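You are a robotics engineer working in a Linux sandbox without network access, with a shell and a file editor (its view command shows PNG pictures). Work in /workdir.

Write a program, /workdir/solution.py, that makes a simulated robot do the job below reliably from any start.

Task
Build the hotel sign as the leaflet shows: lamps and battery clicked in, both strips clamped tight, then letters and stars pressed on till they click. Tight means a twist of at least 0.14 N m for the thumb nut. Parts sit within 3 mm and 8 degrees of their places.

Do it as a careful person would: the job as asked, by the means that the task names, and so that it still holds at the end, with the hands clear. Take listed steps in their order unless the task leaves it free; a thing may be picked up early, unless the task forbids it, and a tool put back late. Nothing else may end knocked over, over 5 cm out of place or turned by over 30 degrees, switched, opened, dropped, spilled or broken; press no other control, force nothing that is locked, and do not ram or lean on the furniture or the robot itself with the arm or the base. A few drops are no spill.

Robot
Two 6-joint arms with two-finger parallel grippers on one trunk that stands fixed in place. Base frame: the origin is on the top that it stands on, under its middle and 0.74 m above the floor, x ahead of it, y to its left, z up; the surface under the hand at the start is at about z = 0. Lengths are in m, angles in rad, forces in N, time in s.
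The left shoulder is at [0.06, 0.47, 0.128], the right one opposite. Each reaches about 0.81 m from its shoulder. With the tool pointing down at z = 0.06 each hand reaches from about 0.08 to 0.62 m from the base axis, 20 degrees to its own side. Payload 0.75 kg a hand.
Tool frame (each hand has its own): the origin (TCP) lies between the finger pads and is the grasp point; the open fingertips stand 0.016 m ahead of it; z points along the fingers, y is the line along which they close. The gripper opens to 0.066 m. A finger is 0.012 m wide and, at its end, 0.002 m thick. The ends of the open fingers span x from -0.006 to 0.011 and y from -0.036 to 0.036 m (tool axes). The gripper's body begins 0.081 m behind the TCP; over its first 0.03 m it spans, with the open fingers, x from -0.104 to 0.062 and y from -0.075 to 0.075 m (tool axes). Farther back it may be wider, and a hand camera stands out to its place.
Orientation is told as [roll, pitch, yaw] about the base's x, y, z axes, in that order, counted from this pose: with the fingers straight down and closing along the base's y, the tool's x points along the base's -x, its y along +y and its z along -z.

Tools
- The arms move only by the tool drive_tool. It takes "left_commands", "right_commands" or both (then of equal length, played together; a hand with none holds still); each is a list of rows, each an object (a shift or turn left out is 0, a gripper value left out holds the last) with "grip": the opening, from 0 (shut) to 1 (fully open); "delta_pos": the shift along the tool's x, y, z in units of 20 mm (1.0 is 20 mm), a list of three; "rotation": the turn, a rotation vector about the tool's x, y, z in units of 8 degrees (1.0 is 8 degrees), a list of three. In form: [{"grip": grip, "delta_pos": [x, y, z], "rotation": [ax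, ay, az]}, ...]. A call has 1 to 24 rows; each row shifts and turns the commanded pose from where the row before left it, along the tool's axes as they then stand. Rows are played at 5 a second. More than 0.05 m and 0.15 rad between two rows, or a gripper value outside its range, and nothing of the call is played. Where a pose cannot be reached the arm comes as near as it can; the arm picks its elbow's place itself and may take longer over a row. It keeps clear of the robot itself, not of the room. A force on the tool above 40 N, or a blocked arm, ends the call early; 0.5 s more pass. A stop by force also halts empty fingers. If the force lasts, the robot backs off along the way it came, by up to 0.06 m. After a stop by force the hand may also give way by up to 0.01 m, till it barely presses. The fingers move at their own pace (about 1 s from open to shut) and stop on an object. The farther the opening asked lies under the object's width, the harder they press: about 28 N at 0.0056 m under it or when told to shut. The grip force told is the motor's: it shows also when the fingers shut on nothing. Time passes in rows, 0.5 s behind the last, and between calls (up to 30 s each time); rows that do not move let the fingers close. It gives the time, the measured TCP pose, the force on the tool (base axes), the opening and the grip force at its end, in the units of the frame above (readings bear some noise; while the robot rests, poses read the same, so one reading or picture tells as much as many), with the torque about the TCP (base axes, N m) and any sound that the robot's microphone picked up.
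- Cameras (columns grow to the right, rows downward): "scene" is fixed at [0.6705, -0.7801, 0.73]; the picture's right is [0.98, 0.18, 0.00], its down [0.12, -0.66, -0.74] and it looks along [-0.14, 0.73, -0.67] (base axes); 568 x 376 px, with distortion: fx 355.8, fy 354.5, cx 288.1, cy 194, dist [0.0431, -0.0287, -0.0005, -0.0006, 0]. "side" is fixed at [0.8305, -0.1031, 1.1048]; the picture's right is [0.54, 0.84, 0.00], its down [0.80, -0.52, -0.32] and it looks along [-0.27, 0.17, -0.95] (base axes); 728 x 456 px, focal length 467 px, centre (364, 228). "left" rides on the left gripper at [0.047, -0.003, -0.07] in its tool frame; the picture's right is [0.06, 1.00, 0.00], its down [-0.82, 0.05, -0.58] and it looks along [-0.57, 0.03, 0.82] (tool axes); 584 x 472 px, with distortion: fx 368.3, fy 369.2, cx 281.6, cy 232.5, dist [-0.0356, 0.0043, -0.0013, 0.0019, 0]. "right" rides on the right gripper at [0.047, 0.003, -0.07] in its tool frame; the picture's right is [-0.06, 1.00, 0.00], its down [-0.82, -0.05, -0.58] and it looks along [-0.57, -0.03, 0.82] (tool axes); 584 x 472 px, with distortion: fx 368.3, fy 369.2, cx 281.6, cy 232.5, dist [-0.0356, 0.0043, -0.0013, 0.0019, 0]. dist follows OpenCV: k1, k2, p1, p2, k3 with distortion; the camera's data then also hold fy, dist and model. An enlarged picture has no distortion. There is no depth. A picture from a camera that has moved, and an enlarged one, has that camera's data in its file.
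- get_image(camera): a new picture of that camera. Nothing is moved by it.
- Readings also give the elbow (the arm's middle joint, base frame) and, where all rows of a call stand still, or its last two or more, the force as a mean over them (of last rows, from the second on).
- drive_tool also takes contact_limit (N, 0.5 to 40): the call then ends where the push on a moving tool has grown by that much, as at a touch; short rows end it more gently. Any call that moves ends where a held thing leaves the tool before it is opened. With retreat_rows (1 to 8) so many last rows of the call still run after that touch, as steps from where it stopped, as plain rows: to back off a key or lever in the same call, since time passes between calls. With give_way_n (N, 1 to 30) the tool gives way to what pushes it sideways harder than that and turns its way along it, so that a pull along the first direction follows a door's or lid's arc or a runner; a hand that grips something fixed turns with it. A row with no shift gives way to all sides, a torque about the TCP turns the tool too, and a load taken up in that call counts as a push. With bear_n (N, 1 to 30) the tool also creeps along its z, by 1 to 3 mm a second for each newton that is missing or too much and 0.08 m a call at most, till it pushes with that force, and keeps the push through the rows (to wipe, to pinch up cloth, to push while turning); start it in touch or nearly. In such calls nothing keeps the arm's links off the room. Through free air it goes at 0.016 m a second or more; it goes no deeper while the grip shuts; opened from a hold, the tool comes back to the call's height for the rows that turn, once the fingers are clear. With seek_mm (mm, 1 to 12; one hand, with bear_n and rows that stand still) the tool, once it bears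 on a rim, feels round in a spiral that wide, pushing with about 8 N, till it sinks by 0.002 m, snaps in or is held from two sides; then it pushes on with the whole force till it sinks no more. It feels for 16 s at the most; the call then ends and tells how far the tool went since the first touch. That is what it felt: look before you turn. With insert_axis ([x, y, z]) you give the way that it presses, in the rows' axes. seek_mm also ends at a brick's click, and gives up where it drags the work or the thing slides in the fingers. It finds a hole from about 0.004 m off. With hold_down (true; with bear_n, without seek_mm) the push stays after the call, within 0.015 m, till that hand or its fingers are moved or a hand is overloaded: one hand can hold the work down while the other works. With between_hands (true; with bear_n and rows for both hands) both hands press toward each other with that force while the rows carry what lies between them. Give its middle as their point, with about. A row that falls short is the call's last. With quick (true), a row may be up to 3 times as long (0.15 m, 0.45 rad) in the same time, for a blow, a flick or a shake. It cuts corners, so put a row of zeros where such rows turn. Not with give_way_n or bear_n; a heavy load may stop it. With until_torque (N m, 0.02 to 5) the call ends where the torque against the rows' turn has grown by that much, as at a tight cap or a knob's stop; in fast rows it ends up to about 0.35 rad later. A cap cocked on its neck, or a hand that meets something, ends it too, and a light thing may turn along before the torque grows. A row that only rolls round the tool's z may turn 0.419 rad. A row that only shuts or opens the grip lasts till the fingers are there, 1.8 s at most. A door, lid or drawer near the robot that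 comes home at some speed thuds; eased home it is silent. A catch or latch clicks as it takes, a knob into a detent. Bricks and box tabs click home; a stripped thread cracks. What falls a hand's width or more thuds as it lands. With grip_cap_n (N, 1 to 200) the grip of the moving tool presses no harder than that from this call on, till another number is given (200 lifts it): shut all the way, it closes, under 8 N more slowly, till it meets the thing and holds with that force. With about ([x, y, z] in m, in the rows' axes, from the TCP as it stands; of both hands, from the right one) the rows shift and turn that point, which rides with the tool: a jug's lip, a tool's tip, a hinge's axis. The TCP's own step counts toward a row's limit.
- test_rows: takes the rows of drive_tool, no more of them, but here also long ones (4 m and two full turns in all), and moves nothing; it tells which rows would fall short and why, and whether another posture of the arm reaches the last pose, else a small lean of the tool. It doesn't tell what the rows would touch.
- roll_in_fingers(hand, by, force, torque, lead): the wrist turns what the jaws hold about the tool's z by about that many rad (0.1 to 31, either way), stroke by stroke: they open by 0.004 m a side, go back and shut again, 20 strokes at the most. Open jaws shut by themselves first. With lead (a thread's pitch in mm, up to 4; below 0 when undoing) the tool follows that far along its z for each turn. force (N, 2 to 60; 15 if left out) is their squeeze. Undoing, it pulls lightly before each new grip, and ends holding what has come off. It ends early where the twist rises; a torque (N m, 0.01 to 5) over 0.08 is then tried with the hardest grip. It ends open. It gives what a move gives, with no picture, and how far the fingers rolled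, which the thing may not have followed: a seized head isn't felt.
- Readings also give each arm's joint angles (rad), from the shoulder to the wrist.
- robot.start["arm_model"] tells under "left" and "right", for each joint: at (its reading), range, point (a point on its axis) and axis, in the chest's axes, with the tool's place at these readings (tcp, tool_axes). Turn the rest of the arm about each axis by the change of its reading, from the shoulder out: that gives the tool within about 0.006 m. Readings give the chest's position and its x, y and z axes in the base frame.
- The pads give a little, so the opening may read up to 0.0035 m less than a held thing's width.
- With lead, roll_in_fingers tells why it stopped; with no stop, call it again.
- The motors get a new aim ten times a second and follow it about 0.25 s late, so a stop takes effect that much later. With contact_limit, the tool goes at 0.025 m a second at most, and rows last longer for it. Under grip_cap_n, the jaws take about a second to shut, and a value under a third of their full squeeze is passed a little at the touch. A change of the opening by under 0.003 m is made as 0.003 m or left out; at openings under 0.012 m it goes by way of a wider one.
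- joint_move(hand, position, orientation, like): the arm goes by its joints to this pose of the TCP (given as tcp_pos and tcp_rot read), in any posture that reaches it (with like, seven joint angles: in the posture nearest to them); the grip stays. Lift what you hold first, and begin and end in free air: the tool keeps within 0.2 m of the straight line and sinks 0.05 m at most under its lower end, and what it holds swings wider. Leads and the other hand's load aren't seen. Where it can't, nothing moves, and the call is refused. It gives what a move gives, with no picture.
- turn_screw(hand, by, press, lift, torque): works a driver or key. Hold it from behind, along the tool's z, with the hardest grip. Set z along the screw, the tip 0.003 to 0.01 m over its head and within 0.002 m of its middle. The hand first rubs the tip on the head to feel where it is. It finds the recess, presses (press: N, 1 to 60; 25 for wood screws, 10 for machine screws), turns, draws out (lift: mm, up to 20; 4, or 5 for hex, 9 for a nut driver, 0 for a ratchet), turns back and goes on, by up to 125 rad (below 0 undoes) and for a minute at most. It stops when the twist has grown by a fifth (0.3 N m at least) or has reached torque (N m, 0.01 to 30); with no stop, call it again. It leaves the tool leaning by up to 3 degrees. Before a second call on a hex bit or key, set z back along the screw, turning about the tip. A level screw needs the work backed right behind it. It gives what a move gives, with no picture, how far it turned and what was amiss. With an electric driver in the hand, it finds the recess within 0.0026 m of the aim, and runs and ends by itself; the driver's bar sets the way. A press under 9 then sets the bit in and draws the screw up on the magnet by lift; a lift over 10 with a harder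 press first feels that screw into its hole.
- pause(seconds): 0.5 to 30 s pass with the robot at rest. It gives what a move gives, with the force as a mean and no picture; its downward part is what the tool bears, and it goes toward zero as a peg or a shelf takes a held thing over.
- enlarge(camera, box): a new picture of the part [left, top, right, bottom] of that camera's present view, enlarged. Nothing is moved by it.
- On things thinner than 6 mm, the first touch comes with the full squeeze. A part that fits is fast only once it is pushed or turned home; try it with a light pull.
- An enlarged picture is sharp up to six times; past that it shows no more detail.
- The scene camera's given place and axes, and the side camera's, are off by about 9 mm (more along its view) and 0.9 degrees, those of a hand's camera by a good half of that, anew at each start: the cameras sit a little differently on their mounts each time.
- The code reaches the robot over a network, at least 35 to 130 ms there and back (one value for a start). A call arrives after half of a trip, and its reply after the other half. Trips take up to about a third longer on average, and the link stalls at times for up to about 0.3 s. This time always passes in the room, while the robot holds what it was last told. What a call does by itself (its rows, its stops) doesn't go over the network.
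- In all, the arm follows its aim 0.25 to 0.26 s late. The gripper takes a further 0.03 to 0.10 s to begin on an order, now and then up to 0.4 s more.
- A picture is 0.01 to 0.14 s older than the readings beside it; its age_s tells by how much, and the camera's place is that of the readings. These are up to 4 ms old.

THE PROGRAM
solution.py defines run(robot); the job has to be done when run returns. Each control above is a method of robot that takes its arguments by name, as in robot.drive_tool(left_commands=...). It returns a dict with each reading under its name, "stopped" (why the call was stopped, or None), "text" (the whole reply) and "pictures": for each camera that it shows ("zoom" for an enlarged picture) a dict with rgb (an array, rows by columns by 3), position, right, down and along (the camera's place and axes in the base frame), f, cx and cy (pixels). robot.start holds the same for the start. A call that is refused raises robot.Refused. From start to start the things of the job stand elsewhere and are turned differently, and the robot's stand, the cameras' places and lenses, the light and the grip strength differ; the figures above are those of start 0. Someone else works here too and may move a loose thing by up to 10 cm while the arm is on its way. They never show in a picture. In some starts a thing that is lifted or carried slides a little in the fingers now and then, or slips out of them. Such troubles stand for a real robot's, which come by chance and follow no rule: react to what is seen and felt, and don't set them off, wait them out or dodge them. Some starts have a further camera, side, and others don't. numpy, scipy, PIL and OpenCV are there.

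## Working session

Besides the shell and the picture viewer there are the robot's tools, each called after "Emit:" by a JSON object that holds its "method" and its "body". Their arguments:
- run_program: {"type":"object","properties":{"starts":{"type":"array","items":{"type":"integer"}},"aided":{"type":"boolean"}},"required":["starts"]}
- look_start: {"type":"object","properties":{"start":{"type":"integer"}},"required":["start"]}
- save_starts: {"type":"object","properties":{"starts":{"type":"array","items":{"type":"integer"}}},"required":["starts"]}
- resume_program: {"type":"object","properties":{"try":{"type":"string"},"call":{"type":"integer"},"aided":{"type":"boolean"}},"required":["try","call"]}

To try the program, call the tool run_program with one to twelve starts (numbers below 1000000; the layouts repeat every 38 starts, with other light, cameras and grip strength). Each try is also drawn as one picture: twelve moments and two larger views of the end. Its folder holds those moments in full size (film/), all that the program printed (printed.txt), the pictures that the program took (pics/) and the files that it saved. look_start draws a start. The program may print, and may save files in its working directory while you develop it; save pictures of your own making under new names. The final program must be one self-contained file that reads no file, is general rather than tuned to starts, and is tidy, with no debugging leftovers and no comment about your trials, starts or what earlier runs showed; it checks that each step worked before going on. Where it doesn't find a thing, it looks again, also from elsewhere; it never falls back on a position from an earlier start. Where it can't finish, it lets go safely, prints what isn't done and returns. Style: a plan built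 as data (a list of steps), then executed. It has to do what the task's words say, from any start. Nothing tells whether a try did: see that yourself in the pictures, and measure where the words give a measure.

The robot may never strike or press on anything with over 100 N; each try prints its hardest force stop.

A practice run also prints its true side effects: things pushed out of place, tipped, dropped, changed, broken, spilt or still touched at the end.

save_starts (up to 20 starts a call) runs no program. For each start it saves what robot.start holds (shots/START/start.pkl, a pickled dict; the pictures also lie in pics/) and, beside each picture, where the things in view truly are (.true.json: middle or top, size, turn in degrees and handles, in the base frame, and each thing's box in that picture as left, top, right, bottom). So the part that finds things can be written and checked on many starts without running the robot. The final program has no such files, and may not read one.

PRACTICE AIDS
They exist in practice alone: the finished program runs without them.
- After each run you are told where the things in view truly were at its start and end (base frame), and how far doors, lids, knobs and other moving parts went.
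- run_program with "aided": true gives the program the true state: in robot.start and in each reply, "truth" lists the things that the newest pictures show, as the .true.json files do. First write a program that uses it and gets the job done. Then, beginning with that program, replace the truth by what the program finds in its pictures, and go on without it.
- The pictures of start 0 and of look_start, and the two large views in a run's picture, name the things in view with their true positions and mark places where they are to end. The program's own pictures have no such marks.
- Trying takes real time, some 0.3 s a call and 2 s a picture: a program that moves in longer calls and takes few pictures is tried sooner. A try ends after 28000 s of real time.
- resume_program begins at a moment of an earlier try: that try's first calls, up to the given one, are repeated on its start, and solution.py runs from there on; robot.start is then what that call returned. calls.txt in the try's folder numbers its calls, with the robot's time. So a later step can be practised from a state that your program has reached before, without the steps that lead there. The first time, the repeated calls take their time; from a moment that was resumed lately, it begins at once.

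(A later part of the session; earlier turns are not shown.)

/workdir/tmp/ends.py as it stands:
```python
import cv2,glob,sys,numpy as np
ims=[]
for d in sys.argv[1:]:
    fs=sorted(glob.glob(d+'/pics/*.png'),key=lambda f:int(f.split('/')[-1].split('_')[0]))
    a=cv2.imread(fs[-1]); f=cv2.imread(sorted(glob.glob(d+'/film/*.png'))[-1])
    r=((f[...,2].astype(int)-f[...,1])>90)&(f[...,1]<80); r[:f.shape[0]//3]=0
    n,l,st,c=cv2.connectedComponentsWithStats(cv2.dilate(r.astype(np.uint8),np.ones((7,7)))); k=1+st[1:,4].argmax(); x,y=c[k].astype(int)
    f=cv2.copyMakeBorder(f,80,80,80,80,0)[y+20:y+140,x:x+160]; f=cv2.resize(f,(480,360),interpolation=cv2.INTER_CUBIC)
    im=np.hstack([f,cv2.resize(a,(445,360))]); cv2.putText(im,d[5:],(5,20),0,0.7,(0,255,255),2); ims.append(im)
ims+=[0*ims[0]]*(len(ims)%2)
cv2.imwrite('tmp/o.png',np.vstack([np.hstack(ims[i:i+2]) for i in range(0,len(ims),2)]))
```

Emit:
{"method": "run_program", "body": {"starts": [110,92,93,94,96,98,122,126]}}

```text
start 110: the program ran to its end; ended at 1631 s after 1316 calls; force stops 5, the hardest at 51 N; side effects: none; picture: runs/042_start110/film.png
truly, at the start (base frame, m): light box case middle [0.521, -0.12, 0.024], turned -151.0 degrees; letter strip middle [0.53, -0.443, 0.022], turned 180.0 degrees; star strip middle [0.53, -0.525, 0.022], turned 180.0 degrees; clamp bar middle [0.46, -0.379, 0.02], turned 90.0 degrees; clamp bar middle [0.46, -0.327, 0.02], turned 90.0 degrees; lamp module middle [0.427, 0.09, 0.013], turned 69.0 degrees; lamp module middle [0.372, 0.313, 0.011], turned -165.0 degrees; lamp module middle [0.487, 0.325, 0.011], turned 98.0 degrees; lamp module middle [0.349, 0.2, 0.007], turned 35.0 degrees; battery pack middle [0.598, -0.335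, 0.014], turned 79.0 degrees; thumb nut middle [0.664, -0.382, 0.013], turned -52.0 degrees; thumb nut middle [0.662, -0.338, 0.013], turned 102.0 degrees; h-shaped letter middle [0.567, 0.195, 0.013], turned 90.0 degrees; o-shaped letter middle [0.652, 0.123, 0.013], turned -99.0 degrees; t-shaped letter middle [0.661, 0.262, 0.013], turned -124.0 degrees; e-shaped letter middle [0.581, 0.086, 0.013], turned 105.0 degrees
truly, at the end (base frame, m): light box case middle [0.408, -0.082, 0.024], turned -93.0 degrees; letter strip middle [0.374, -0.081, 0.028], turned -93.0 degrees; star strip middle [0.443, -0.085, 0.028], turned -93.0 degrees; clamp bar middle [0.414, 0.049, 0.031], turned -93.0 degrees; clamp bar middle [0.401, -0.213, 0.031], turned -93.0 degrees; lamp module middle [0.445, -0.054, 0.013], turned 87.0 degrees; lamp module middle [0.369, -0.157, 0.013], turned 87.0 degrees; lamp module middle [0.377, -0.005, 0.013], turned -93.0 degrees; lamp module middle [0.373, -0.081, 0.013], turned 87.0 degrees; battery pack middle [0.44, -0.146, 0.014], turned -93.0 degrees; thumb nut middle [0.415, 0.048, 0.042], turned -31.0 degrees; thumb nut middle [0.402, -0.213, 0.042], turned -44.0 degrees; h-shaped letter middle [0.378, 0.011, 0.034], turned 87.0 degrees; o-shaped letter middle [0.376, -0.035, 0.034], turned -93.0 degrees; t-shaped letter middle [0.374, -0.081, 0.034], turned -93.0 degrees; e-shaped letter middle [0.371, -0.127, 0.034], turned -93.0 degrees
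The thumb nut is tight; the wrist read a twist of 0.42 N m.
The thumb nut is tight; the wrist read a twist of 0.44 N m.
press on the E: the E hasn't come down on its seat
press on the L: the L doesn't go on
DONE

start 92: the program ran to its end; ended at 1548 s after 1209 calls; force stops 0; side effects: none; picture: runs/042_start92/film.png
truly, at the start (base frame, m): light box case middle [0.516, -0.071, 0.024], turned 146.0 degrees; letter strip middle [0.53, -0.393, 0.022], turned 180.0 degrees; star strip middle [0.53, -0.475, 0.022], turned 180.0 degrees; clamp bar middle [0.394, -0.328, 0.016], turned -81.0 degrees; clamp bar middle [0.46, -0.277, 0.02], turned 90.0 degrees; lamp module middle [0.42, 0.14, 0.013], turned -125.0 degrees; lamp module middle [0.419, 0.276, 0.013], turned 90.0 degrees; lamp module middle [0.354, 0.249, 0.007], turned 23.0 degrees; lamp module middle [0.369, 0.361, 0.01], turned -67.0 degrees; battery pack middle [0.585, -0.305, 0.014], turned 90.0 degrees; thumb nut middle [0.631, -0.331, 0.013], turned 137.0 degrees; thumb nut middle [0.65, -0.278, 0.013], turned 90.0 degrees; h-shaped letter middle [0.583, 0.301, 0.013], turned -88.0 degrees; o-shaped letter middle [0.656, 0.185, 0.013], turned -6.0 degrees; t-shaped letter middle [0.617, 0.375, 0.012], turned 100.0 degrees; e-shaped letter middle [0.572, 0.127, 0.013], turned -111.0 degrees
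truly, at the end (base frame, m): light box case middle [0.439, -0.027, 0.024], turned 96.0 degrees; letter strip middle [0.475, -0.023, 0.028], turned 96.0 degrees; star strip middle [0.405, -0.03, 0.028], turned 96.0 degrees; clamp bar middle [0.427, 0.103, 0.031], turned 96.0 degrees; clamp bar middle [0.453, -0.157, 0.031], turned 96.0 degrees; lamp module middle [0.482, -0.099, 0.013], turned -84.0 degrees; lamp module middle [0.474, -0.023, 0.013], turned -84.0 degrees; lamp module middle [0.407, -0.06, 0.013], turned 96.0 degrees; lamp module middle [0.467, 0.052, 0.013], turned 96.0 degrees; battery pack middle [0.398, 0.031, 0.014], turned -84.0 degrees; thumb nut middle [0.453, -0.157, 0.042], turned -155.0 degrees; thumb nut middle [0.426, 0.103, 0.042], turned 152.0 degrees; h-shaped letter middle [0.484, -0.114, 0.034], turned 96.0 degrees; o-shaped letter middle [0.479, -0.068, 0.034], turned -85.0 degrees; t-shaped letter middle [0.475, -0.023, 0.034], turned 96.0 degrees; e-shaped letter middle [0.47, 0.023, 0.034], turned 96.0 degrees
click in a lamp: the lamp isn't where it was
The thumb nut is tight; the wrist read a twist of 0.37 N m.
The thumb nut is tight; the wrist read a twist of 0.28 N m.
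press on the star: the star doesn't go on
DONE

start 93: the program ran to its end; ended at 1508 s after 1125 calls; force stops 1, the hardest at 44 N; side effects: none; picture: runs/042_start93/film.png
truly, at the start (base frame, m): light box case middle [0.509, -0.082, 0.024], turned -161.0 degrees; letter strip middle [0.53, -0.443, 0.022], turned 180.0 degrees; star strip middle [0.53, -0.525, 0.022], turned 180.0 degrees; clamp bar middle [0.425, -0.381, 0.019], turned 94.0 degrees; clamp bar middle [0.46, -0.327, 0.02], turned 90.0 degrees; lamp module middle [0.495, 0.095, 0.013], turned -157.0 degrees; lamp module middle [0.445, 0.22, 0.013], turned -109.0 degrees; lamp module middle [0.366, 0.249, 0.01], turned -151.0 degrees; lamp module middle [0.458, 0.288, 0.013], turned 29.0 degrees; battery pack middle [0.585, -0.355, 0.014], turned 90.0 degrees; thumb nut middle [0.661, -0.363, 0.013], turned -178.0 degrees; thumb nut middle [0.65, -0.328, 0.013], turned 90.0 degrees; h-shaped letter middle [0.577, 0.211, 0.013], turned -155.0 degrees; o-shaped letter middle [0.642, 0.115, 0.013], turned 90.0 degrees; t-shaped letter middle [0.66, 0.251, 0.013], turned 150.0 degrees; e-shaped letter middle [0.386, 0.154, 0.013], turned -178.0 degrees
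truly, at the end (base frame, m): light box case middle [0.417, -0.083, 0.024], turned -87.0 degrees; letter strip middle [0.382, -0.085, 0.028], turned -87.0 degrees; star strip middle [0.451, -0.081, 0.028], turned -87.0 degrees; clamp bar middle [0.411, 0.047, 0.031], turned -87.0 degrees; clamp bar middle [0.423, -0.213, 0.031], turned -87.0 degrees; lamp module middle [0.45, -0.051, 0.013], turned 93.0 degrees; lamp module middle [0.382, -0.085, 0.013], turned -87.0 degrees; lamp module middle [0.378, -0.009, 0.013], turned -87.0 degrees; lamp module middle [0.385, -0.161, 0.013], turned 93.0 degrees; battery pack middle [0.454, -0.143, 0.014], turned 93.0 degrees; thumb nut middle [0.423, -0.214, 0.042], turned 100.0 degrees; thumb nut middle [0.41, 0.048, 0.042], turned 156.0 degrees; h-shaped letter middle [0.377, 0.007, 0.034], turned -87.0 degrees; o-shaped letter middle [0.379, -0.039, 0.034], turned 92.0 degrees; t-shaped letter middle [0.382, -0.085, 0.034], turned -88.0 degrees; e-shaped letter middle [0.384, -0.131, 0.034], turned -88.0 degrees
click in a lamp: the lamp isn't where it was
The thumb nut is tight; the wrist read a twist of 0.33 N m.
The thumb nut is tight; the wrist read a twist of 0.33 N m.
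press on the T: the T has slid in the fingers
DONE

start 94: the program ran to its end; ended at 1429 s after 1100 calls; force stops 0; side effects: none; picture: runs/042_start94/film.png
truly, at the start (base frame, m): light box case middle [0.551, -0.012, 0.024], turned 159.0 degrees; letter strip middle [0.53, -0.343, 0.022], turned 180.0 degrees; star strip middle [0.53, -0.425, 0.022], turned 180.0 degrees; clamp bar middle [0.46, -0.279, 0.02], turned 90.0 degrees; clamp bar middle [0.495, -0.22, 0.019], turned 70.0 degrees; lamp module middle [0.417, 0.167, 0.012], turned -38.0 degrees; lamp module middle [0.416, 0.325, 0.013], turned 80.0 degrees; lamp module middle [0.435, 0.383, 0.013], turned -45.0 degrees; lamp module middle [0.51, 0.413, 0.013], turned -39.0 degrees; battery pack middle [0.585, -0.255, 0.014], turned 90.0 degrees; thumb nut middle [0.628, -0.271, 0.013], turned 146.0 degrees; thumb nut middle [0.676, -0.231, 0.013], turned 46.0 degrees; h-shaped letter middle [0.546, 0.304, 0.013], turned -144.0 degrees; o-shaped letter middle [0.624, 0.213, 0.013], turned -85.0 degrees; t-shaped letter middle [0.643, 0.404, 0.013], turned 153.0 degrees; e-shaped letter middle [0.567, 0.215, 0.013], turned 90.0 degrees
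truly, at the end (base frame, m): light box case middle [0.439, 0.007, 0.024], turned -94.0 degrees; letter strip middle [0.403, 0.009, 0.028], turned -94.0 degrees; star strip middle [0.474, 0.004, 0.028], turned -94.0 degrees; clamp bar middle [0.449, 0.138, 0.031], turned -94.0 degrees; clamp bar middle [0.428, -0.124, 0.031], turned -94.0 degrees; lamp module middle [0.476, 0.034, 0.013], turned 86.0 degrees; lamp module middle [0.403, 0.009, 0.013], turned 86.0 degrees; lamp module middle [0.409, 0.085, 0.013], turned -94.0 degrees; lamp module middle [0.398, -0.066, 0.013], turned 86.0 degrees; battery pack middle [0.469, -0.058, 0.014], turned 85.0 degrees; thumb nut middle [0.449, 0.137, 0.042], turned 99.0 degrees; thumb nut middle [0.429, -0.124, 0.042], turned 60.0 degrees; h-shaped letter middle [0.41, 0.101, 0.034], turned 86.0 degrees; o-shaped letter middle [0.407, 0.055, 0.034], turned -95.0 degrees; t-shaped letter middle [0.403, 0.009, 0.034], turned -95.0 degrees; e-shaped letter middle [0.4, -0.036, 0.034], turned -94.0 degrees
The thumb nut is tight; the wrist read a twist of 0.36 N m.
The thumb nut is tight; the wrist read a twist of 0.28 N m.
DONE

start 96: the program ran to its end; ended at 1397 s after 979 calls; force stops 0; side effects: none; picture: runs/042_start96/film.png
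truly, at the start (base frame, m): light box case middle [0.533, 0.02, 0.024], turned 165.0 degrees; letter strip middle [0.53, -0.343, 0.022], turned 180.0 degrees; star strip middle [0.53, -0.425, 0.022], turned 180.0 degrees; clamp bar middle [0.46, -0.279, 0.02], turned 90.0 degrees; clamp bar middle [0.493, -0.222, 0.019], turned 78.0 degrees; lamp module middle [0.37, 0.274, 0.011], turned -33.0 degrees; lamp module middle [0.454, 0.424, 0.012], turned -109.0 degrees; lamp module middle [0.375, 0.428, 0.009], turned -157.0 degrees; lamp module middle [0.343, 0.333, 0.007], turned -14.0 degrees; battery pack middle [0.585, -0.255, 0.014], turned 90.0 degrees; thumb nut middle [0.637, -0.283, 0.013], turned -155.0 degrees; thumb nut middle [0.642, -0.244, 0.013], turned 86.0 degrees; h-shaped letter middle [0.567, 0.295, 0.013], turned 90.0 degrees; o-shaped letter middle [0.655, 0.221, 0.013], turned 57.0 degrees; t-shaped letter middle [0.642, 0.375, 0.013], turned 90.0 degrees; e-shaped letter middle [0.438, 0.216, 0.013], turned 176.0 degrees
truly, at the end (base frame, m): light box case middle [0.408, 0.002, 0.024], turned -96.0 degrees; letter strip middle [0.373, 0.005, 0.028], turned -96.0 degrees; star strip middle [0.442, -0.001, 0.028], turned -96.0 degrees; clamp bar middle [0.42, 0.132, 0.031], turned 84.0 degrees; clamp bar middle [0.394, -0.128, 0.031], turned 85.0 degrees; lamp module middle [0.38, 0.081, 0.013], turned 84.0 degrees; lamp module middle [0.373, 0.006, 0.013], turned -95.0 degrees; lamp module middle [0.445, 0.028, 0.014], turned 84.0 degrees; lamp module middle [0.365, -0.07, 0.013], turned 84.0 degrees; battery pack middle [0.437, -0.063, 0.014], turned 85.0 degrees; thumb nut middle [0.421, 0.133, 0.042], turned 83.0 degrees; thumb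 nut middle [0.395, -0.128, 0.042], turned 171.0 degrees; h-shaped letter middle [0.382, 0.097, 0.034], turned -96.0 degrees; o-shaped letter middle [0.377, 0.051, 0.034], turned 84.0 degrees; t-shaped letter middle [0.373, 0.005, 0.034], turned -96.0 degrees; e-shaped letter middle [0.368, -0.041, 0.034], turned -96.0 degrees
The thumb nut is tight; the wrist read a twist of 0.38 N m.
The thumb nut is tight; the wrist read a twist of 0.40 N m.
DONE

start 98: the program ran to its end; ended at 1514 s after 1197 calls; force stops 0; side effects: none; picture: runs/042_start98/film.png
truly, at the start (base frame, m): light box case middle [0.524, -0.137, 0.024], turned 163.0 degrees; letter strip middle [0.53, -0.443, 0.022], turned 180.0 degrees; star strip middle [0.53, -0.525, 0.022], turned 180.0 degrees; clamp bar middle [0.46, -0.379, 0.02], turned 90.0 degrees; clamp bar middle [0.46, -0.327, 0.02], turned 90.0 degrees; lamp module middle [0.43, 0.073, 0.013], turned 16.0 degrees; lamp module middle [0.462, 0.308, 0.013], turned 142.0 degrees; lamp module middle [0.4, 0.311, 0.013], turned -45.0 degrees; lamp module middle [0.44, 0.251, 0.013], turned -50.0 degrees; battery pack middle [0.56, -0.367, 0.014], turned -104.0 degrees; thumb nut middle [0.626, -0.388, 0.013], turned -67.0 degrees; thumb nut middle [0.645, -0.336, 0.013], turned 50.0 degrees; h-shaped letter middle [0.567, 0.195, 0.013], turned 90.0 degrees; o-shaped letter middle [0.687, 0.106, 0.012], turned -46.0 degrees; t-shaped letter middle [0.653, 0.301, 0.013], turned -56.0 degrees; e-shaped letter middle [0.574, 0.076, 0.013], turned -61.0 degrees
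truly, at the end (base frame, m): light box case middle [0.469, -0.184, 0.024], turned 145.0 degrees; letter strip middle [0.489, -0.155, 0.028], turned 145.0 degrees; star strip middle [0.449, -0.213, 0.028], turned 145.0 degrees; clamp bar middle [0.576, -0.259, 0.031], turned -35.0 degrees; clamp bar middle [0.362, -0.109, 0.031], turned 145.0 degrees; lamp module middle [0.474, -0.23, 0.013], turned 145.0 degrees; lamp module middle [0.552, -0.199, 0.013], turned 145.0 degrees; lamp module middle [0.427, -0.112, 0.013], turned -35.0 degrees; lamp module middle [0.489, -0.155, 0.013], turned -35.0 degrees; battery pack middle [0.398, -0.177, 0.014], turned -35.0 degrees; thumb nut middle [0.577, -0.259, 0.042], turned -62.0 degrees; thumb nut middle [0.362, -0.108, 0.042], turned 104.0 degrees; h-shaped letter middle [0.564, -0.208, 0.034], turned -35.0 degrees; o-shaped letter middle [0.526, -0.182, 0.034], turned -35.0 degrees; t-shaped letter middle [0.489, -0.155, 0.034], turned 145.0 degrees; e-shaped letter middle [0.451, -0.129, 0.034], turned 145.0 degrees
lay on the star strip: the star strip has slipped
The thumb nut is tight; the wrist read a twist of 0.35 N m.
The thumb nut is tight; the wrist read a twist of 0.35 N m.
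DONE

start 122: the program ran to its end; ended at 1419 s after 1063 calls; force stops 0; side effects: none; picture: runs/042_start122/film.png
truly, at the start (base frame, m): light box case middle [0.533, -0.023, 0.024], turned -106.0 degrees; letter strip middle [0.53, -0.343, 0.022], turned 180.0 degrees; star strip middle [0.53, -0.425, 0.022], turned 180.0 degrees; clamp bar middle [0.46, -0.279, 0.02], turned 90.0 degrees; clamp bar middle [0.46, -0.227, 0.02], turned 90.0 degrees; lamp module middle [0.489, 0.155, 0.009], turned 0.0 degrees; lamp module middle [0.365, 0.42, 0.01], turned -148.0 degrees; lamp module middle [0.451, 0.381, 0.013], turned 119.0 degrees; lamp module middle [0.389, 0.364, 0.013], turned 132.0 degrees; battery pack middle [0.562, -0.252, 0.014], turned 120.0 degrees; thumb nut middle [0.65, -0.28, 0.013], turned 90.0 degrees; thumb nut middle [0.613, -0.29, 0.013], turned 11.0 degrees; h-shaped letter middle [0.63, 0.293, 0.013], turned -35.0 degrees; o-shaped letter middle [0.598, 0.167, 0.013], turned -173.0 degrees; t-shaped letter middle [0.624, 0.354, 0.013], turned -76.0 degrees; e-shaped letter middle [0.52, 0.248, 0.013], turned -171.0 degrees
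truly, at the end (base frame, m): light box case middle [0.441, 0.001, 0.024], turned -89.0 degrees; letter strip middle [0.405, 0.001, 0.028], turned -89.0 degrees; star strip middle [0.475, 0.002, 0.028], turned -89.0 degrees; clamp bar middle [0.439, 0.132, 0.031], turned 91.0 degrees; clamp bar middle [0.443, -0.13, 0.031], turned -89.0 degrees; lamp module middle [0.475, 0.032, 0.013], turned -89.0 degrees; lamp module middle [0.407, -0.075, 0.013], turned 91.0 degrees; lamp module middle [0.405, 0.001, 0.013], turned 91.0 degrees; lamp module middle [0.404, 0.077, 0.013], turned 91.0 degrees; battery pack middle [0.476, -0.06, 0.014], turned 91.0 degrees; thumb nut middle [0.443, -0.13, 0.042], turned -160.0 degrees; thumb nut middle [0.439, 0.132, 0.042], turned 109.0 degrees; h-shaped letter middle [0.404, 0.093, 0.034], turned -89.0 degrees; o-shaped letter middle [0.404, 0.047, 0.034], turned -90.0 degrees; t-shaped letter middle [0.405, 0.001, 0.034], turned -89.0 degrees; e-shaped letter middle [0.406, -0.045, 0.034], turned -89.0 degrees
The thumb nut is tight; the wrist read a twist of 0.43 N m.
The thumb nut is tight; the wrist read a twist of 0.36 N m.
DONE

start 126: the program ran to its end; ended at 1408 s after 1090 calls; force stops 0; side effects: none; picture: runs/042_start126/film.png
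truly, at the start (base frame, m): light box case middle [0.588, -0.075, 0.024], turned 98.0 degrees; letter strip middle [0.53, -0.393, 0.022], turned 180.0 degrees; star strip middle [0.53, -0.475, 0.022], turned 180.0 degrees; clamp bar middle [0.46, -0.329, 0.02], turned 90.0 degrees; clamp bar middle [0.46, -0.277, 0.02], turned 90.0 degrees; lamp module middle [0.439, 0.133, 0.013], turned 68.0 degrees; lamp module middle [0.45, 0.328, 0.013], turned 32.0 degrees; lamp module middle [0.343, 0.372, 0.007], turned -60.0 degrees; lamp module middle [0.514, 0.375, 0.011], turned -66.0 degrees; battery pack middle [0.585, -0.305, 0.014], turned 90.0 degrees; thumb nut middle [0.671, -0.318, 0.013], turned -134.0 degrees; thumb nut middle [0.65, -0.278, 0.013], turned 90.0 degrees; h-shaped letter middle [0.572, 0.241, 0.013], turned 89.0 degrees; o-shaped letter middle [0.646, 0.16, 0.013], turned 89.0 degrees; t-shaped letter middle [0.63, 0.322, 0.013], turned 160.0 degrees; e-shaped letter middle [0.583, 0.114, 0.013], turned 152.0 degrees
truly, at the end (base frame, m): light box case middle [0.391, -0.04, 0.024], turned 91.0 degrees; letter strip middle [0.426, -0.04, 0.028], turned 91.0 degrees; star strip middle [0.357, -0.04, 0.028], turned 91.0 degrees; clamp bar middle [0.39, 0.09, 0.031], turned 90.0 degrees; clamp bar middle [0.393, -0.171, 0.031], turned 90.0 degrees; lamp module middle [0.356, -0.071, 0.013], turned 91.0 degrees; lamp module middle [0.427, -0.116, 0.013], turned 91.0 degrees; lamp module middle [0.426, 0.036, 0.013], turned -90.0 degrees; lamp module middle [0.426, -0.04, 0.013], turned 90.0 degrees; battery pack middle [0.355, 0.021, 0.014], turned 91.0 degrees; thumb nut middle [0.39, 0.091, 0.042], turned -101.0 degrees; thumb nut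 middle [0.393, -0.171, 0.042], turned 144.0 degrees; h-shaped letter middle [0.427, -0.132, 0.034], turned 91.0 degrees; o-shaped letter middle [0.427, -0.086, 0.034], turned 91.0 degrees; t-shaped letter middle [0.426, -0.04, 0.034], turned 91.0 degrees; e-shaped letter middle [0.426, 0.006, 0.034], turned 91.0 degrees
lay on a clamp bar: the bar has slipped
The thumb nut is tight; the wrist read a twist of 0.29 N m.
The thumb nut is tight; the wrist read a twist of 0.39 N m.
DONE
```

```bash
cd /workdir; export PYTHONPATH=$PYTHONPATH:.:tmp; cat tmp/snaps.py; python3 tmp/snaps.py runs/041_start* runs/042_start*; python3 tmp/ends.py runs/042_start*; awk '/STEP 5 /,/STEP 6 /' runs/042_start96/log.txt | grep -v "^     [lr] \(jump\|inch\|glide\|grip\)" | cut -c1-200
```

```text
import sys,re,glob
from collections import defaultdict
rows=defaultdict(list)
for d in sys.argv[1:]:
    kind=None; peak=0; thumbs=0; out=[]
    for l in open(d+'/log.txt'):
        m=re.match(r'STEP \d+ (?:press on the|click in a|click in the) (\w+)',l)
        if m: kind=m[1]; peak=0; stops=0; done=False; continue
        if l.startswith('STEP'): kind=None
        if kind and ' bear ' in l and not done:
            F=re.search(r'F \[([^\]]*)\]',l)[1].split(); w=float(re.search(r' w (\S+)',l)[1])
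            fz=float(F[2]); 
            if 'stopped' in l: stops+=1
            if 'snap' in l:
                out.append('%s:%s%d%s'%(kind[:2],'t' if w<2 else '',max(fz,peak),'!'*stops)); done=True
            peak=fz
        if kind and 'KEPT' in l and not done: out.append(kind[:2]+':NOSNAP')
    print(d[5:],' '.join(out))
041_start106 la:15 la:16 la:23 la:25 ba:22 H:15 O:15 T:20 E:20 L:25 st:19 st:18 st:t25
041_start108 la:17 la:16 la:28 la:31 ba:18 H:18 O:22 T:23 E:22 L:16 st:10 st:9 st:8
041_start110 la:20 la:16 la:21 la:14 ba:23 H:17 O:18 T:21 E:19 L:23 st:11 st:22 st:16
041_start111 la:22 la:26 la:22 la:28 ba:18 H:18 O:18 T:18 E:20 L:19 st:22 st:22 st:25
041_start112 la:17 la:18 la:18 la:30 ba:25 H:20 O:20 T:17 E:21 L:30 st:8 st:14 st:7
041_start113 la:20 la:15 la:12 la:26 ba:20 H:22 O:21 T:20 E:21 L:24 st:18 st:22 st:16
041_start115 la:14 la:16 la:16 la:26 ba:31 H:17 O:24 T:20 E:26 L:20 st:8 st:13 st:23
041_start90 la:24 la:17 la:14 la:27 ba:20 H:19 O:22 T:23 E:21 L:30 st:15 st:19 st:8
042_start110 la:21 la:15 la:21 la:15 ba:26 H:21 O:25 T:25 E:20!!!! L:29 st:t9! st:t7 st:6
042_start122 la:26 la:18 la:24 la:15 ba:19 H:22 O:24 T:19 E:16 L:22 st:10 st:11 st:19
042_start126 la:27 la:20 la:26 la:29 ba:28 H:28 O:25 T:21 E:18 L:24 st:14 st:8 st:10
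042_start92 la:19 la:14 la:24 la:15 ba:22 H:19 O:22 T:22 E:26 L:15 st:19 st:23 st:9
042_start93 la:19 la:20 la:19 la:22 ba:15 H:21 O:21 T:23! E:23 L:18 st:15 st:20 st:35
042_start94 la:15 la:21 la:18 la:17 ba:22 H:17 O:17 T:23 E:21 L:22 st:6 st:22 st:12
042_start96 la:18 la:15 la:18 la:16 ba:32 H:21 O:15 T:23 E:27 L:26 st:10 st:14 st:14
042_start98 la:15 la:20 la:24 la:27 ba:21 H:19 O:25 T:18 E:18 L:19 st:18 st:19 st:21
STEP 5 click in a lamp call 205 t 259.3 cpu 57 MB 242
  route lamp [378 425   4  23  21] ('left', 'lean', -6, 'open', 57, 'tip', [0, 1, 6], 'elbow 2.01')
  thing 0.72 [376.  427.3   3.4  23.2  22.1] change [-0.6  2.9  0.8 -0.9 -0.4  0.4] v059
  thing 0.71 [375.3 427.7   3.6  23.5  22.1] change [-0.4  0.6  0.4 -0.   0.2  0.3] v060
  load 0.86 K [ 2.   0.5 20.7] v061
  onward 0.6 ([449, 30, 6, -96, 0], 'SEAT', 'lean', 13, 'elbow 0.78') tip [-0.4  0.8  5.5] firm [0.2]
  sight 0.61 rel [ -0.6 -12.7  80.6   0.3  -0.1   0.1] K [ 2.   0.3 21. ] case 0.81 [411.9   3.4  -0.  -95.9   0.1] v062
  sight 0.83 rel [-0.   0.3 23.8 -0.9  0.3  0. ] K [ 1.9  0.3 20.7] case 0.71 [411.5   3.    0.1 -96.    0.2] v063
  sight 0.91 rel [-0.6 -2.5  6.4 -0.4  0.9 -0.1] K [ 1.9  0.2 20.8] case 0.79 [411.4   4.2  -0.  -95.9   0.2] v064
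  sight 0.82 rel [ 0.3 -0.1 11.  -0.3  1.  -0.1] K [ 1.7  0.2 20.9] case 0.73 [410.9   3.5   0.1 -96.    0.2] v065
  sight 0.79 rel [ 3.3  2.8 14.5  0.3  0.5 -0.1] K [ 1.9  0.1 20.7] case 0.71 [410.5   4.    0.1 -96.    0.1] v066
  sight 0.80 rel [ 1.6  1.4 14.3  0.   1.1  0.2] K [ 1.9  0.  20.7] case 0.72 [410.6   3.9  -0.1 -96.    0.1] v067
  sight 0.81 rel [ 1.2  1.1 14.2 -0.2  1.6  0. ] K [ 1.8 -0.  20.6] case 0.72 [410.9   4.1  -0.  -96.    0.1] v068
     l sink #232 t 289.2 tip [450.   29.8  18.2] dq [ -1  19 -11   3  10   6] lag [ 1 -5 -3 -2 -1  1] F [-4.8  8.1  3.1] Mz -0.02 w 41.2 33.2  
  sight 0.88 rel [-0.1 -0.5  5.6 -0.6  3.  -0.4] K [ 1.9 -0.1 20.6] case 0.73 [411.6   3.9   0.2 -96.    0.1] v069
     l bear #234 t 291.3 tip [449.6  30.3  15.6] dq [ 0  2  2  0 -1 -2] lag [ 0  7  5 -8  2  2] F [0.5 0.9 9.6] Mz 0.01 w 41.2 32.8  
     l bear #235 t 292.9 tip [449.8  30.5  12. ] dq [  3   0  12  -6 -16  -2] lag [  1  28  11 -14  12   3] F [ 2.8 -3.  16.2] Mz -0.05 w 41.2 33.0  [('heard', 'snap')]
     l bear #236 t 295.0 tip [449.   30.   11.4] dq [-2  0  2  1 -2 -2] lag [  2 -14  -3  -1   2   2] F [-2.   4.1  0.4] Mz -0.05 w 41.2 32.7  
  KEPT lamp [-30.   35.    6.2   0.    0. ] v070
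STEP 6 set the case within reach call 238 t 298.5 cpu 61 MB 242
```

View /workdir/tmp/o.png

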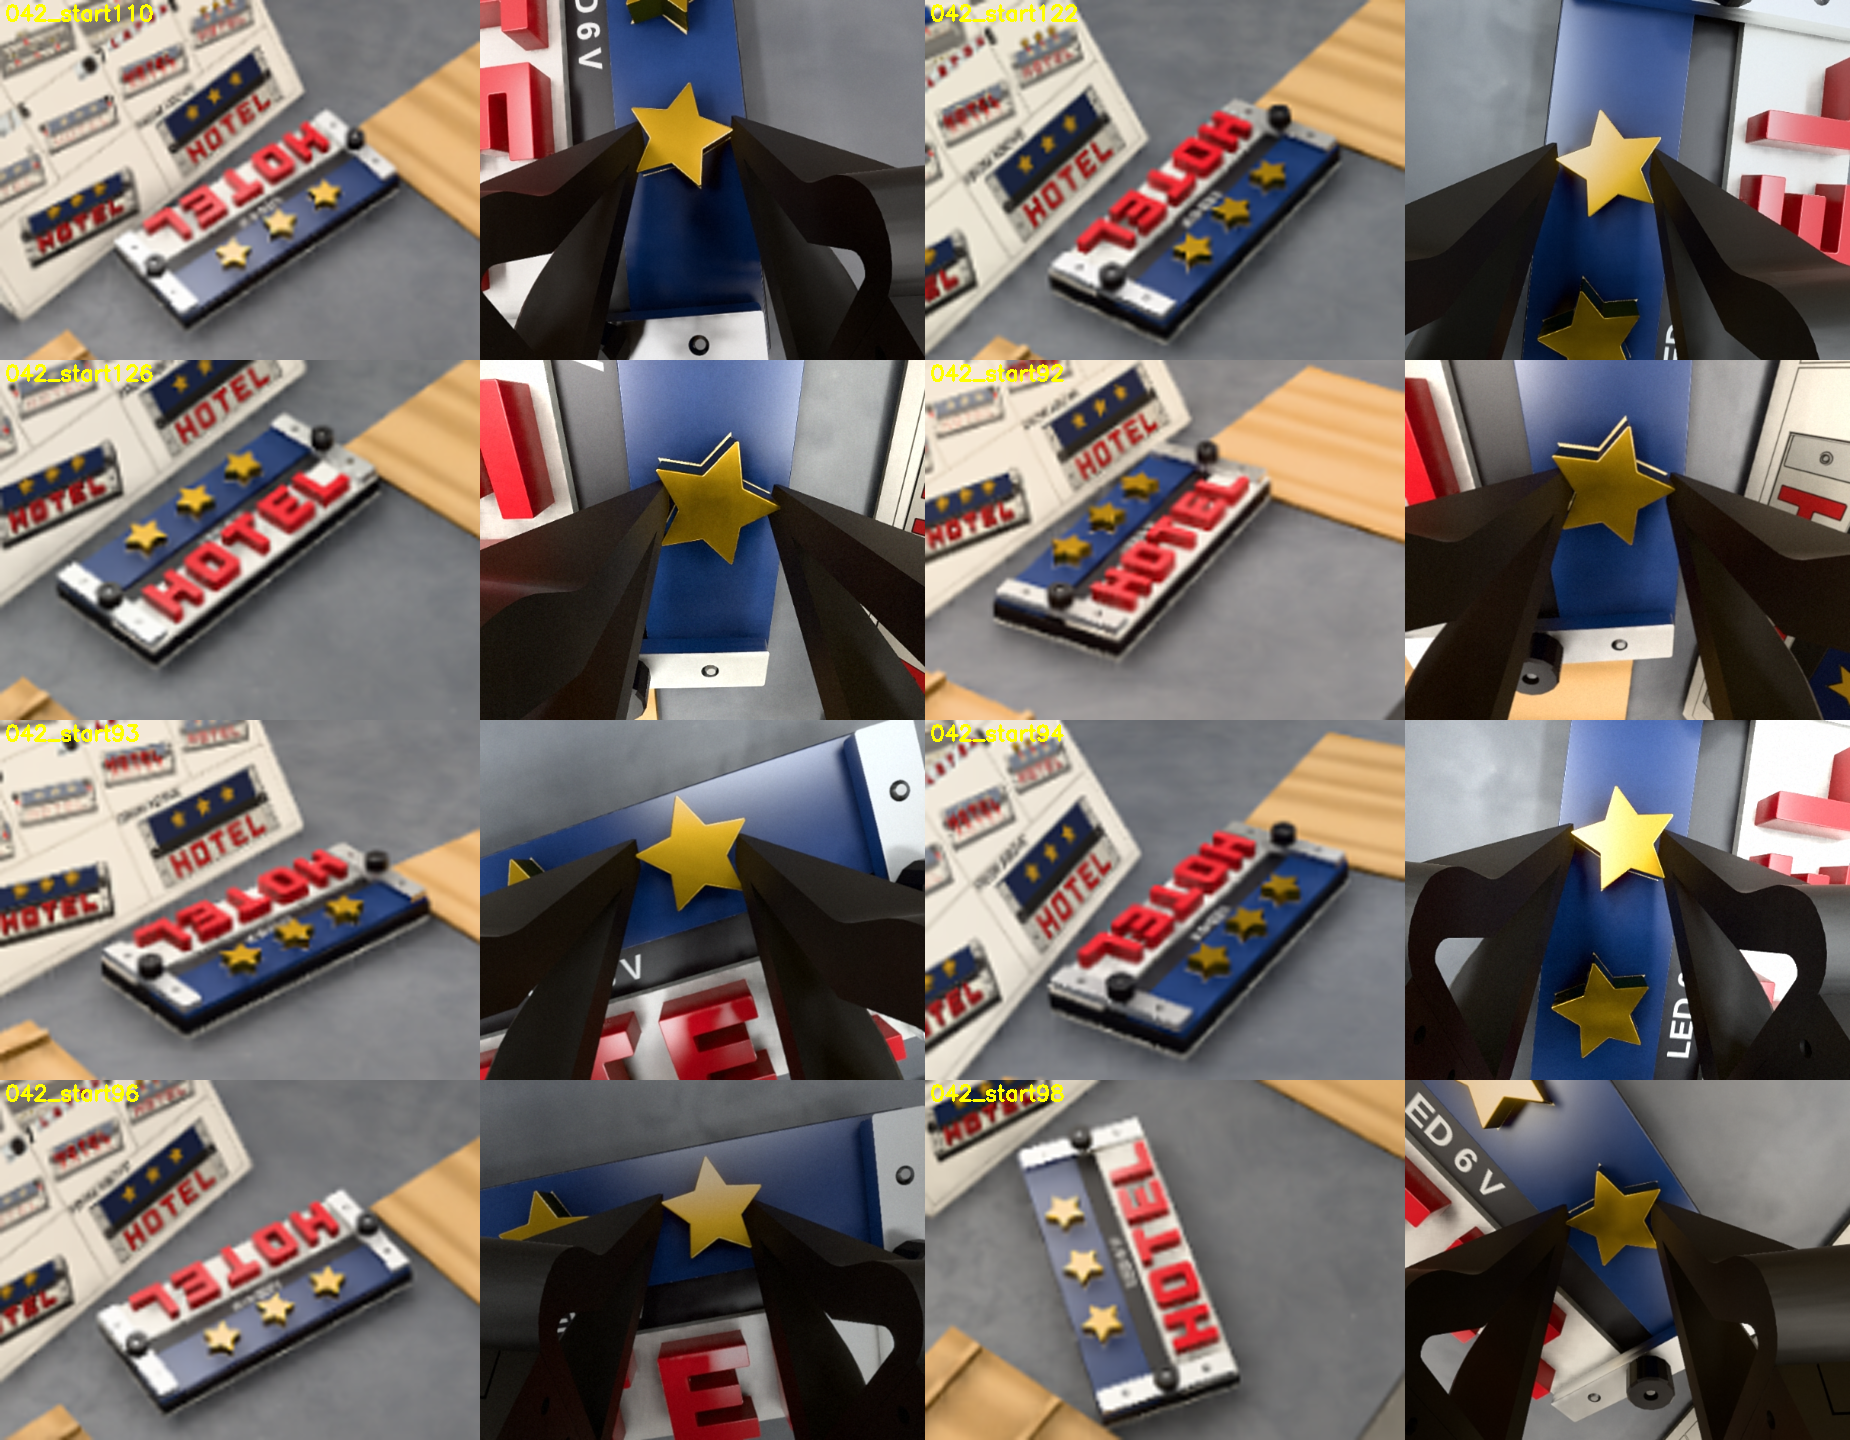

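```bash
cd /workdir; awk '/STEP 20 /,/STEP 21 /' runs/042_start110/log.txt | grep -v "^     [lr] \(jump\|inch\|glide\|grip\)" | cut -c1-220 | head -90
```

```text
STEP 20 press on the E call 771 t 1030.3 cpu 136 MB 258
  route E [583  88   7 104   0] ('left', 'lean', 33, 'open', 55, 'tip', [-12, 0, 7], 'elbow 0.68')
  thing 0.64 [585.1  84.6   4.9 104.5   0.9] change [-3.4 -1.5 -1.7 -0.3  0.6  0. ] v242
  thing 0.62 [586.   84.9   5.4 104.6   0.8] change [ 0.1 -1.   0.5 -0.4 -0.2  0.1] v243
  load 0.86 K [-9.1 -0.1 16.1] v244
  onward 4.7 ([325, 343, 0, 20, 0], 'REST', 'lean', 31, 'elbow 1.79') tip [-10.9   0.1   7.3] firm [0.]
  route E [326 343   0  20   0] ('left', 'lean', 33, 'open', 55, 'tip', [-8, 0, 7], 'elbow 2.36')
  thing 0.63 [326.8 339.1   3.6  20.2   1.1] change [-0.2 -4.   3.8 -0.6 -0.9 -0.2] v245
  thing 0.77 [326.7 338.9   2.7  20.3   0.2] change [-0.1 -0.2 -0.8  0.7  1.1  0.1] v246
  load 0.93 K [ 6.2  0.1 26.8] v247
  onward 1.3 ([376, -128, 27, -94, 0], 'SEAT', 'lean', 33, 'elbow 0.65') tip [-8.1 -0.   8.2] firm [0.]
  sight 0.76 rel [-26.1  -4.   76.6   0.4   0.2  -0.4] K [ 6.2  0.2 26.7] case 0.81 [414.5 -84.1  -0.1 -93.4   0.1] v248
  sight 0.83 rel [-1.9 -0.6 18.  -0.5  0.9 -0.2] K [ 6.1  0.2 26.7] case 0.78 [414.5 -84.1  -0.1 -93.4   0.1] v249
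  sight 0.81 rel [-0.8  0.2 10.8 -0.3  0.1 -0.1] K [ 6.1  0.2 26.8] case 0.79 [414.5 -83.9   0.  -93.5   0.2] v250
  sight 0.79 rel [-1.3 -0.4  6.9 -0.4 -0.  -0.1] K [ 6.1  0.3 26.8] case 0.77 [414.7 -84.2   0.3 -93.5   0.2] v251
  sight 0.80 rel [-0.3 -1.   9.2 -0.7 -0.2 -0.1] K [ 6.1  0.3 26.8] case 0.77 [414.8 -84.3  -0.1 -93.4   0.2] v252
  sight 0.81 rel [ 1.2  1.1 12.6 -0.3 -0.6  0.1] K [ 6.1  0.3 26.9] case 0.80 [414.8 -84.3   0.  -93.4   0.1] v253
  sight 0.80 rel [ 1.3  1.3 12.8 -0.2 -0.7  0.1] K [ 6.2  0.3 26.8] case 0.79 [414.7 -84.3  -0.  -93.4   0.1] v254
  sight 0.81 rel [-0.4 -0.5 11.8 -0.6 -0.2 -0.2] K [ 6.1  0.3 26.8] case 0.78 [414.6 -84.5   0.  -93.4   0.1] v255
  sight 0.81 rel [ 0.1  0.8 13.3 -0.5  0.   0.1] K [ 6.1  0.3 26.9] case 0.80 [414.6 -84.6   0.1 -93.5   0.1] v256
     l sink #819 t 1081.4 tip [ 378.6 -121.4   42.8] dq [ 0 10  0 -3 -7  5] lag [ 0  5 -8  1 -2 -3] F [-1.5  2.4  9.9] Mz -0.07 w 39.4 32.7  
  sight 0.82 rel [ 0.9  1.3  7.3 -0.3  0.1  0.1] K [ 6.1  0.2 26.9] case 0.79 [414.3 -84.4   0.1 -93.5   0.1] v257
     l bear #821 t 1083.5 tip [ 378.6 -121.7   42.7] dq [ 0  0  1 -2 -2  2] lag [ 0 18  8 17  6 -2] F [ 3.2 -4.7 16.7] Mz -0.01 w 39.4 32.9  
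     l bear #822 t 1085.3 tip [ 378.3 -120.7   39.5] dq [0 4 0 3 3 0] lag [  0 -11  -3  -1   0  -3] F [-0.8  1.7  2.4] Mz -0.07 w 39.4 32.7  
  sight 0.79 rel [-0.3  0.1  3.5 -0.6  0.5 -0.1] K [ 6.1  0.2 26.9] case 0.77 [415.1 -84.9   0.1 -93.5   0. ] v258
  laid rel [-0.1 -0.   1.5  0.3  0.1 -0.1] case 0.83 [414.7 -84.4  -0.2 -93.4   0.3] v259
  laid rel [-0.2 -0.   1.6  0.5  0.1  0. ] case 0.79 [414.4 -84.7   0.1 -93.5   0.1] v260
     l bear #833 t 1095.8 tip [ 377.8 -119.    44.9] dq [ 1 -3 10  0 -7  4] lag [-1 17 -1 14 11 -4] F [ 0.4 -0.8 11.8] Mz 0.14 w 0.0 23.2  
     l bear #834 t 1097.6 tip [ 377.4 -119.9   45.4] dq [-3  0 -2  7 -2  1] lag [ 4 43 18 30 16  1] F [ 3.9 -8.4 22.7] Mz -0.02 w 0.0 23.6  
     l bear #835 t 1099.1 tip [ 376.9 -120.5   45.3] dq [-2  0  0  3 -2 -1] lag [ 3 67 13 39 24 -3] F [-5.1  4.8 26.3] Mz 0.12 w 0.0 23.0  
     l bear #836 t 1100.7 tip [ 378.3 -120.3   46.2] dq [-2  1 -8 18  4 -6] lag [  0 -24  -4   0   0   0] F [ 0.2 -1.2 40.4] Mz -0.03 w 0.2 0.3 stopped in row 6 (left hand): the force on the tool passed its limit at 45 N
     l bear #837 t 1102.1 tip [ 376.8 -120.5   46.5] dq [  4   0   3 -25   3   2] lag [  4  -6 -11  -3   8   0] F [ 0.7 -1.1  2.5] Mz 0.11 w 0.0 0.2  
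  laid rel [ 0.   0.2  1.6  0.3 -0.   1.1] case 0.82 [414.4 -84.3  -0.1 -93.4   0.2] v261
  laid rel [-0.1  0.1  1.7  0.3  0.4  1.1] case 0.79 [414.5 -84.5   0.1 -93.5   0.1] v262
     l bear #847 t 1112.8 tip [ 377.9 -119.2   45.2] dq [ 2 -2  7  0 -4  4] lag [-2 16  2 14  8 -4] F [ 1.1 -0.6 13. ] Mz 0.11 w 0.0 25.9  
     l bear #848 t 1114.5 tip [ 377.6 -119.8   45.5] dq [-2 -2  3  3 -5  3] lag [ 6 42 14 33 16 -1] F [-0.8 -1.8 21.8] Mz 0.12 w 0.0 25.7  
     l bear #849 t 1116.1 tip [ 376.5 -120.1   45.4] dq [-4  0 -2 11  2  0] lag [ 2 68 17 39 25 -5] F [-2.1  1.6 27. ] Mz 0.09 w 0.0 25.9  
     l bear #850 t 1117.7 tip [ 378.2 -119.1   44.9] dq [ 0  0 -1 12  0 -5] lag [  0 -24  -4   0   0   0] F [0.  2.8 2.6] Mz 0.06 w 0.3 1.0 stopped in row 6 (left hand): the force on the tool passed its limit at 51 N (th
     l bear #851 t 1119.0 tip [ 376.3 -120.5   45.6] dq [  4  -1   7 -33  -5  11] lag [ 3 -9 -7  4  8 -6] F [ 3.4 -4.4  5.4] Mz -0.09 w 0.0 0.0  
  laid rel [-0.1  0.1  1.7  0.3  0.4  1.3] case 0.84 [414.8 -83.9   0.  -93.3   0.2] v263
  laid rel [-0.2  0.1  1.8  0.5  0.6  1.2] case 0.79 [414.6 -84.4  -0.  -93.4   0.1] v264
     l bear #860 t 1128.3 tip [ 376.6 -118.8   44. ] dq [ 0  0  9  2 -4  5] lag [ 0 14  0 12  8 -5] F [-0.9  2.3 10. ] Mz 0.04 w 0.0 25.8  
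     l bear #861 t 1130.3 tip [ 377.3 -118.8   45. ] dq [ -1 -11  21   1 -23   7] lag [ 4 50 14 34 24 -2] F [ 4.1 -6.9 25.5] Mz 0.05 w 0.0 25.6  
     l bear #862 t 1131.8 tip [ 377.5 -117.7   44.1] dq [ 0  4 -9  9 13 -2] lag [ 8 67 11 34 24 -4] F [-7.7  8.3 23.4] Mz 0.12 w 0.0 26.2  
     l bear #863 t 1133.5 tip [ 377.5 -117.6   45. ] dq [-2  0 -5 10  5 -1] lag [  0 -24  -4   0   0   0] F [-0.7  2.3  2.8] Mz 0.01 w 0.3 1.0 stopped in row 6 (left hand): the force on the tool passed its limit at 46 N 
     l bear #864 t 1134.8 tip [ 377.2 -118.3   44.7] dq [  5   0   7 -27  -7   1] lag [  2 -13  -1  -1   4   1] F [ 5.3 -6.5  5.7] Mz -0.01 w 0.0 0.4  
  laid rel [ 0.2  0.2  1.7  0.5 -0.5  0.5] case 0.82 [414.6 -84.2   0.  -93.3   0.2] v265
  laid rel [0.  0.2 1.7 0.4 0.4 0.5] case 0.79 [414.  -84.9  -0.2 -93.5   0.1] v266
     l bear #872 t 1143.4 tip [ 376.9 -120.    46.1] dq [-2  0  3  6 -5 -2] lag [ 2 14  6  8  9  2] F [ 1.2 -0.9 12.6] Mz -0.05 w 0.0 25.0  
     l bear #873 t 1145.2 tip [ 377.3 -120.1   46.2] dq [ 0  0  0  1 -2  4] lag [ 6 42 15 29 17  1] F [ 0.9 -3.2 23.4] Mz -0.02 w 0.0 26.1  
     l bear #874 t 1146.7 tip [ 377.1 -119.6   45.6] dq [-1  0  0  6  2  0] lag [ 5 66 14 35 23  0] F [-4.3  4.5 26.8] Mz 0.05 w 0.0 25.7  
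     l bear #875 t 1148.2 tip [ 378.5 -119.2   46.2] dq [-2  0 -5 17  2 -2] lag [  0 -24  -4   0   0   0] F [-2.1  3.1  2.1] Mz 0.04 w 0.3 0.7 stopped in row 5 (left hand): the force on the tool passed its limit at 47 N 
     l bear #876 t 1149.6 tip [ 377.1 -120.2   47.5] dq [  5   0   2 -31   1   2] lag [ 3 -9 -3 -1  3  2] F [-0.6 -0.3  2. ] Mz 0.06 w 0.0 0.0  
!!! TROUBLE in see_laid the E hasn't come down on its seat v267
   case 0.79 [415.6 -84.5   0.1 -93.8   0.1] err [-1.2  0.1 -0.3  2.   0.4 -2.9] v268
  shots v269
  route E [ 376 -129   29  -93    1] ('right', 'lean', -1, 'open', 55, 'tip', [-10, 0, 5], 'elbow 1.27')
  thing 0.64 [ 376.3 -128.2   29.7  -92.8    0.3] change [-0.4 -0.1  0.7 -0.6 -0.8 -0.1] v270
  thing 0.54 [ 375.7 -128.2   29.5  -92.7    0.2] change [ 0.  -0.7 -0.2 -0.3  0.3  0.1] v271
  load 0.68 K [13.1  0.2 18.8] v272
  onward 0.0 ([378, -128, 27, -94, 0], 'SEAT', 'lean', 0, 'elbow 1.25') tip [-9.1  0.   3.2] firm [0.]
  sight 0.77 rel [ 1.2  1.3 63.4 -0.8 -0.6  0.1] K [13.1  0.2 18.7] case 0.85 [414.4 -84.6   0.2 -93.5   0.1] v273
  sight 0.73 rel [ 0.1  0.1 25.7 -0.3 -0.  -0.1] K [13.   0.2 18.7] case 0.82 [413.6 -84.    0.  -93.4   0.1] v274
  sight 0.75 rel [ 0.8 -0.3 14.  -0.1  0.   0. ] K [12.9  0.1 18.9] case 0.83 [413.7 -84.4   0.  -93.5   0. ] v275
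  sight 0.74 rel [-0.9 -0.8 13.   0.   0.3 -0. ] K [12.9  0.1 18.9] case 0.83 [413.7 -84.4   0.1 -93.5   0.1] v276
  sight 0.74 rel [ 0.2  0.9 13.2  0.6  0.  -0. ] K [12.9  0.1 18.8] case 0.82 [413.8 -84.3  -0.  -93.6   0. ] v277
  sight 0.73 rel [-1.7  0.7 13.1  0.6  0.5 -0.1] K [12.9  0.1 18.8] case 0.82 [413.8 -84.5   0.  -93.6   0. ] v278
  sight 0.74 rel [ 0.2 -0.5 12.5  0.2  0.1  0.4] K [12.9  0.1 18.8] case 0.82 [413.9 -84.3  -0.  -93.5   0. ] v279
  sight 0.73 rel [ 0.2 -0.4 12.7  0.2  0.1  0.1] K [12.9  0.1 18.8] case 0.83 [413.7 -84.2  -0.1 -93.5   0. ] v280
  sight 0.73 rel [-2.   1.4 12.8  0.7  0.6  0.1] K [13.   0.1 18.8] case 0.82 [414.  -84.1   0.1 -93.4   0.1] v281
     r sink #913 t 1183.1 tip [ 376.9 -118.7   36.5] dq [ 0 13  2  2  0  0] lag [ 0  5 -5 -4 -1  7] F [-0.7 -0.6  9. ] Mz -0.03 w 39.6 33.3  
  sight 0.71 rel [-0.9  0.7  6.5  0.3 -0.   0.2] K [13.   0.1 18.8] case 0.81 [413.4 -84.2  -0.1 -93.6   0.1] v282
     r bear #915 t 1185.0 tip [ 375.8 -120.    33.2] dq [ 0  5  4  0  0 -1] lag [ 0 -3  1  1  0  1] F [1.5 1.7 3.4] Mz 0.04 w 39.6 32.8  
     r bear #916 t 1186.6 tip [ 376.3 -119.4   30.7] dq [  0  -2  12   0 -21   1] lag [ 0 20 16  3 -2  0] F [ 6.8  7.1 20.9] Mz -0.03 w 39.6 32.9  [('heard', 'snap')]
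     r bear #917 t 1188.4 tip [ 375.9 -119.9   30.2] dq [0 0 2 0 0 0] lag [  0 -16  -3   0   0   0] F [2.2 2.2 3.5] Mz 0.06 w 39.6 33.0  
  KEPT E [ 46. -35.  27.   0.   0.] v283
STEP 21 press on the L call 919 t 1190.5 cpu 157 MB 258
```

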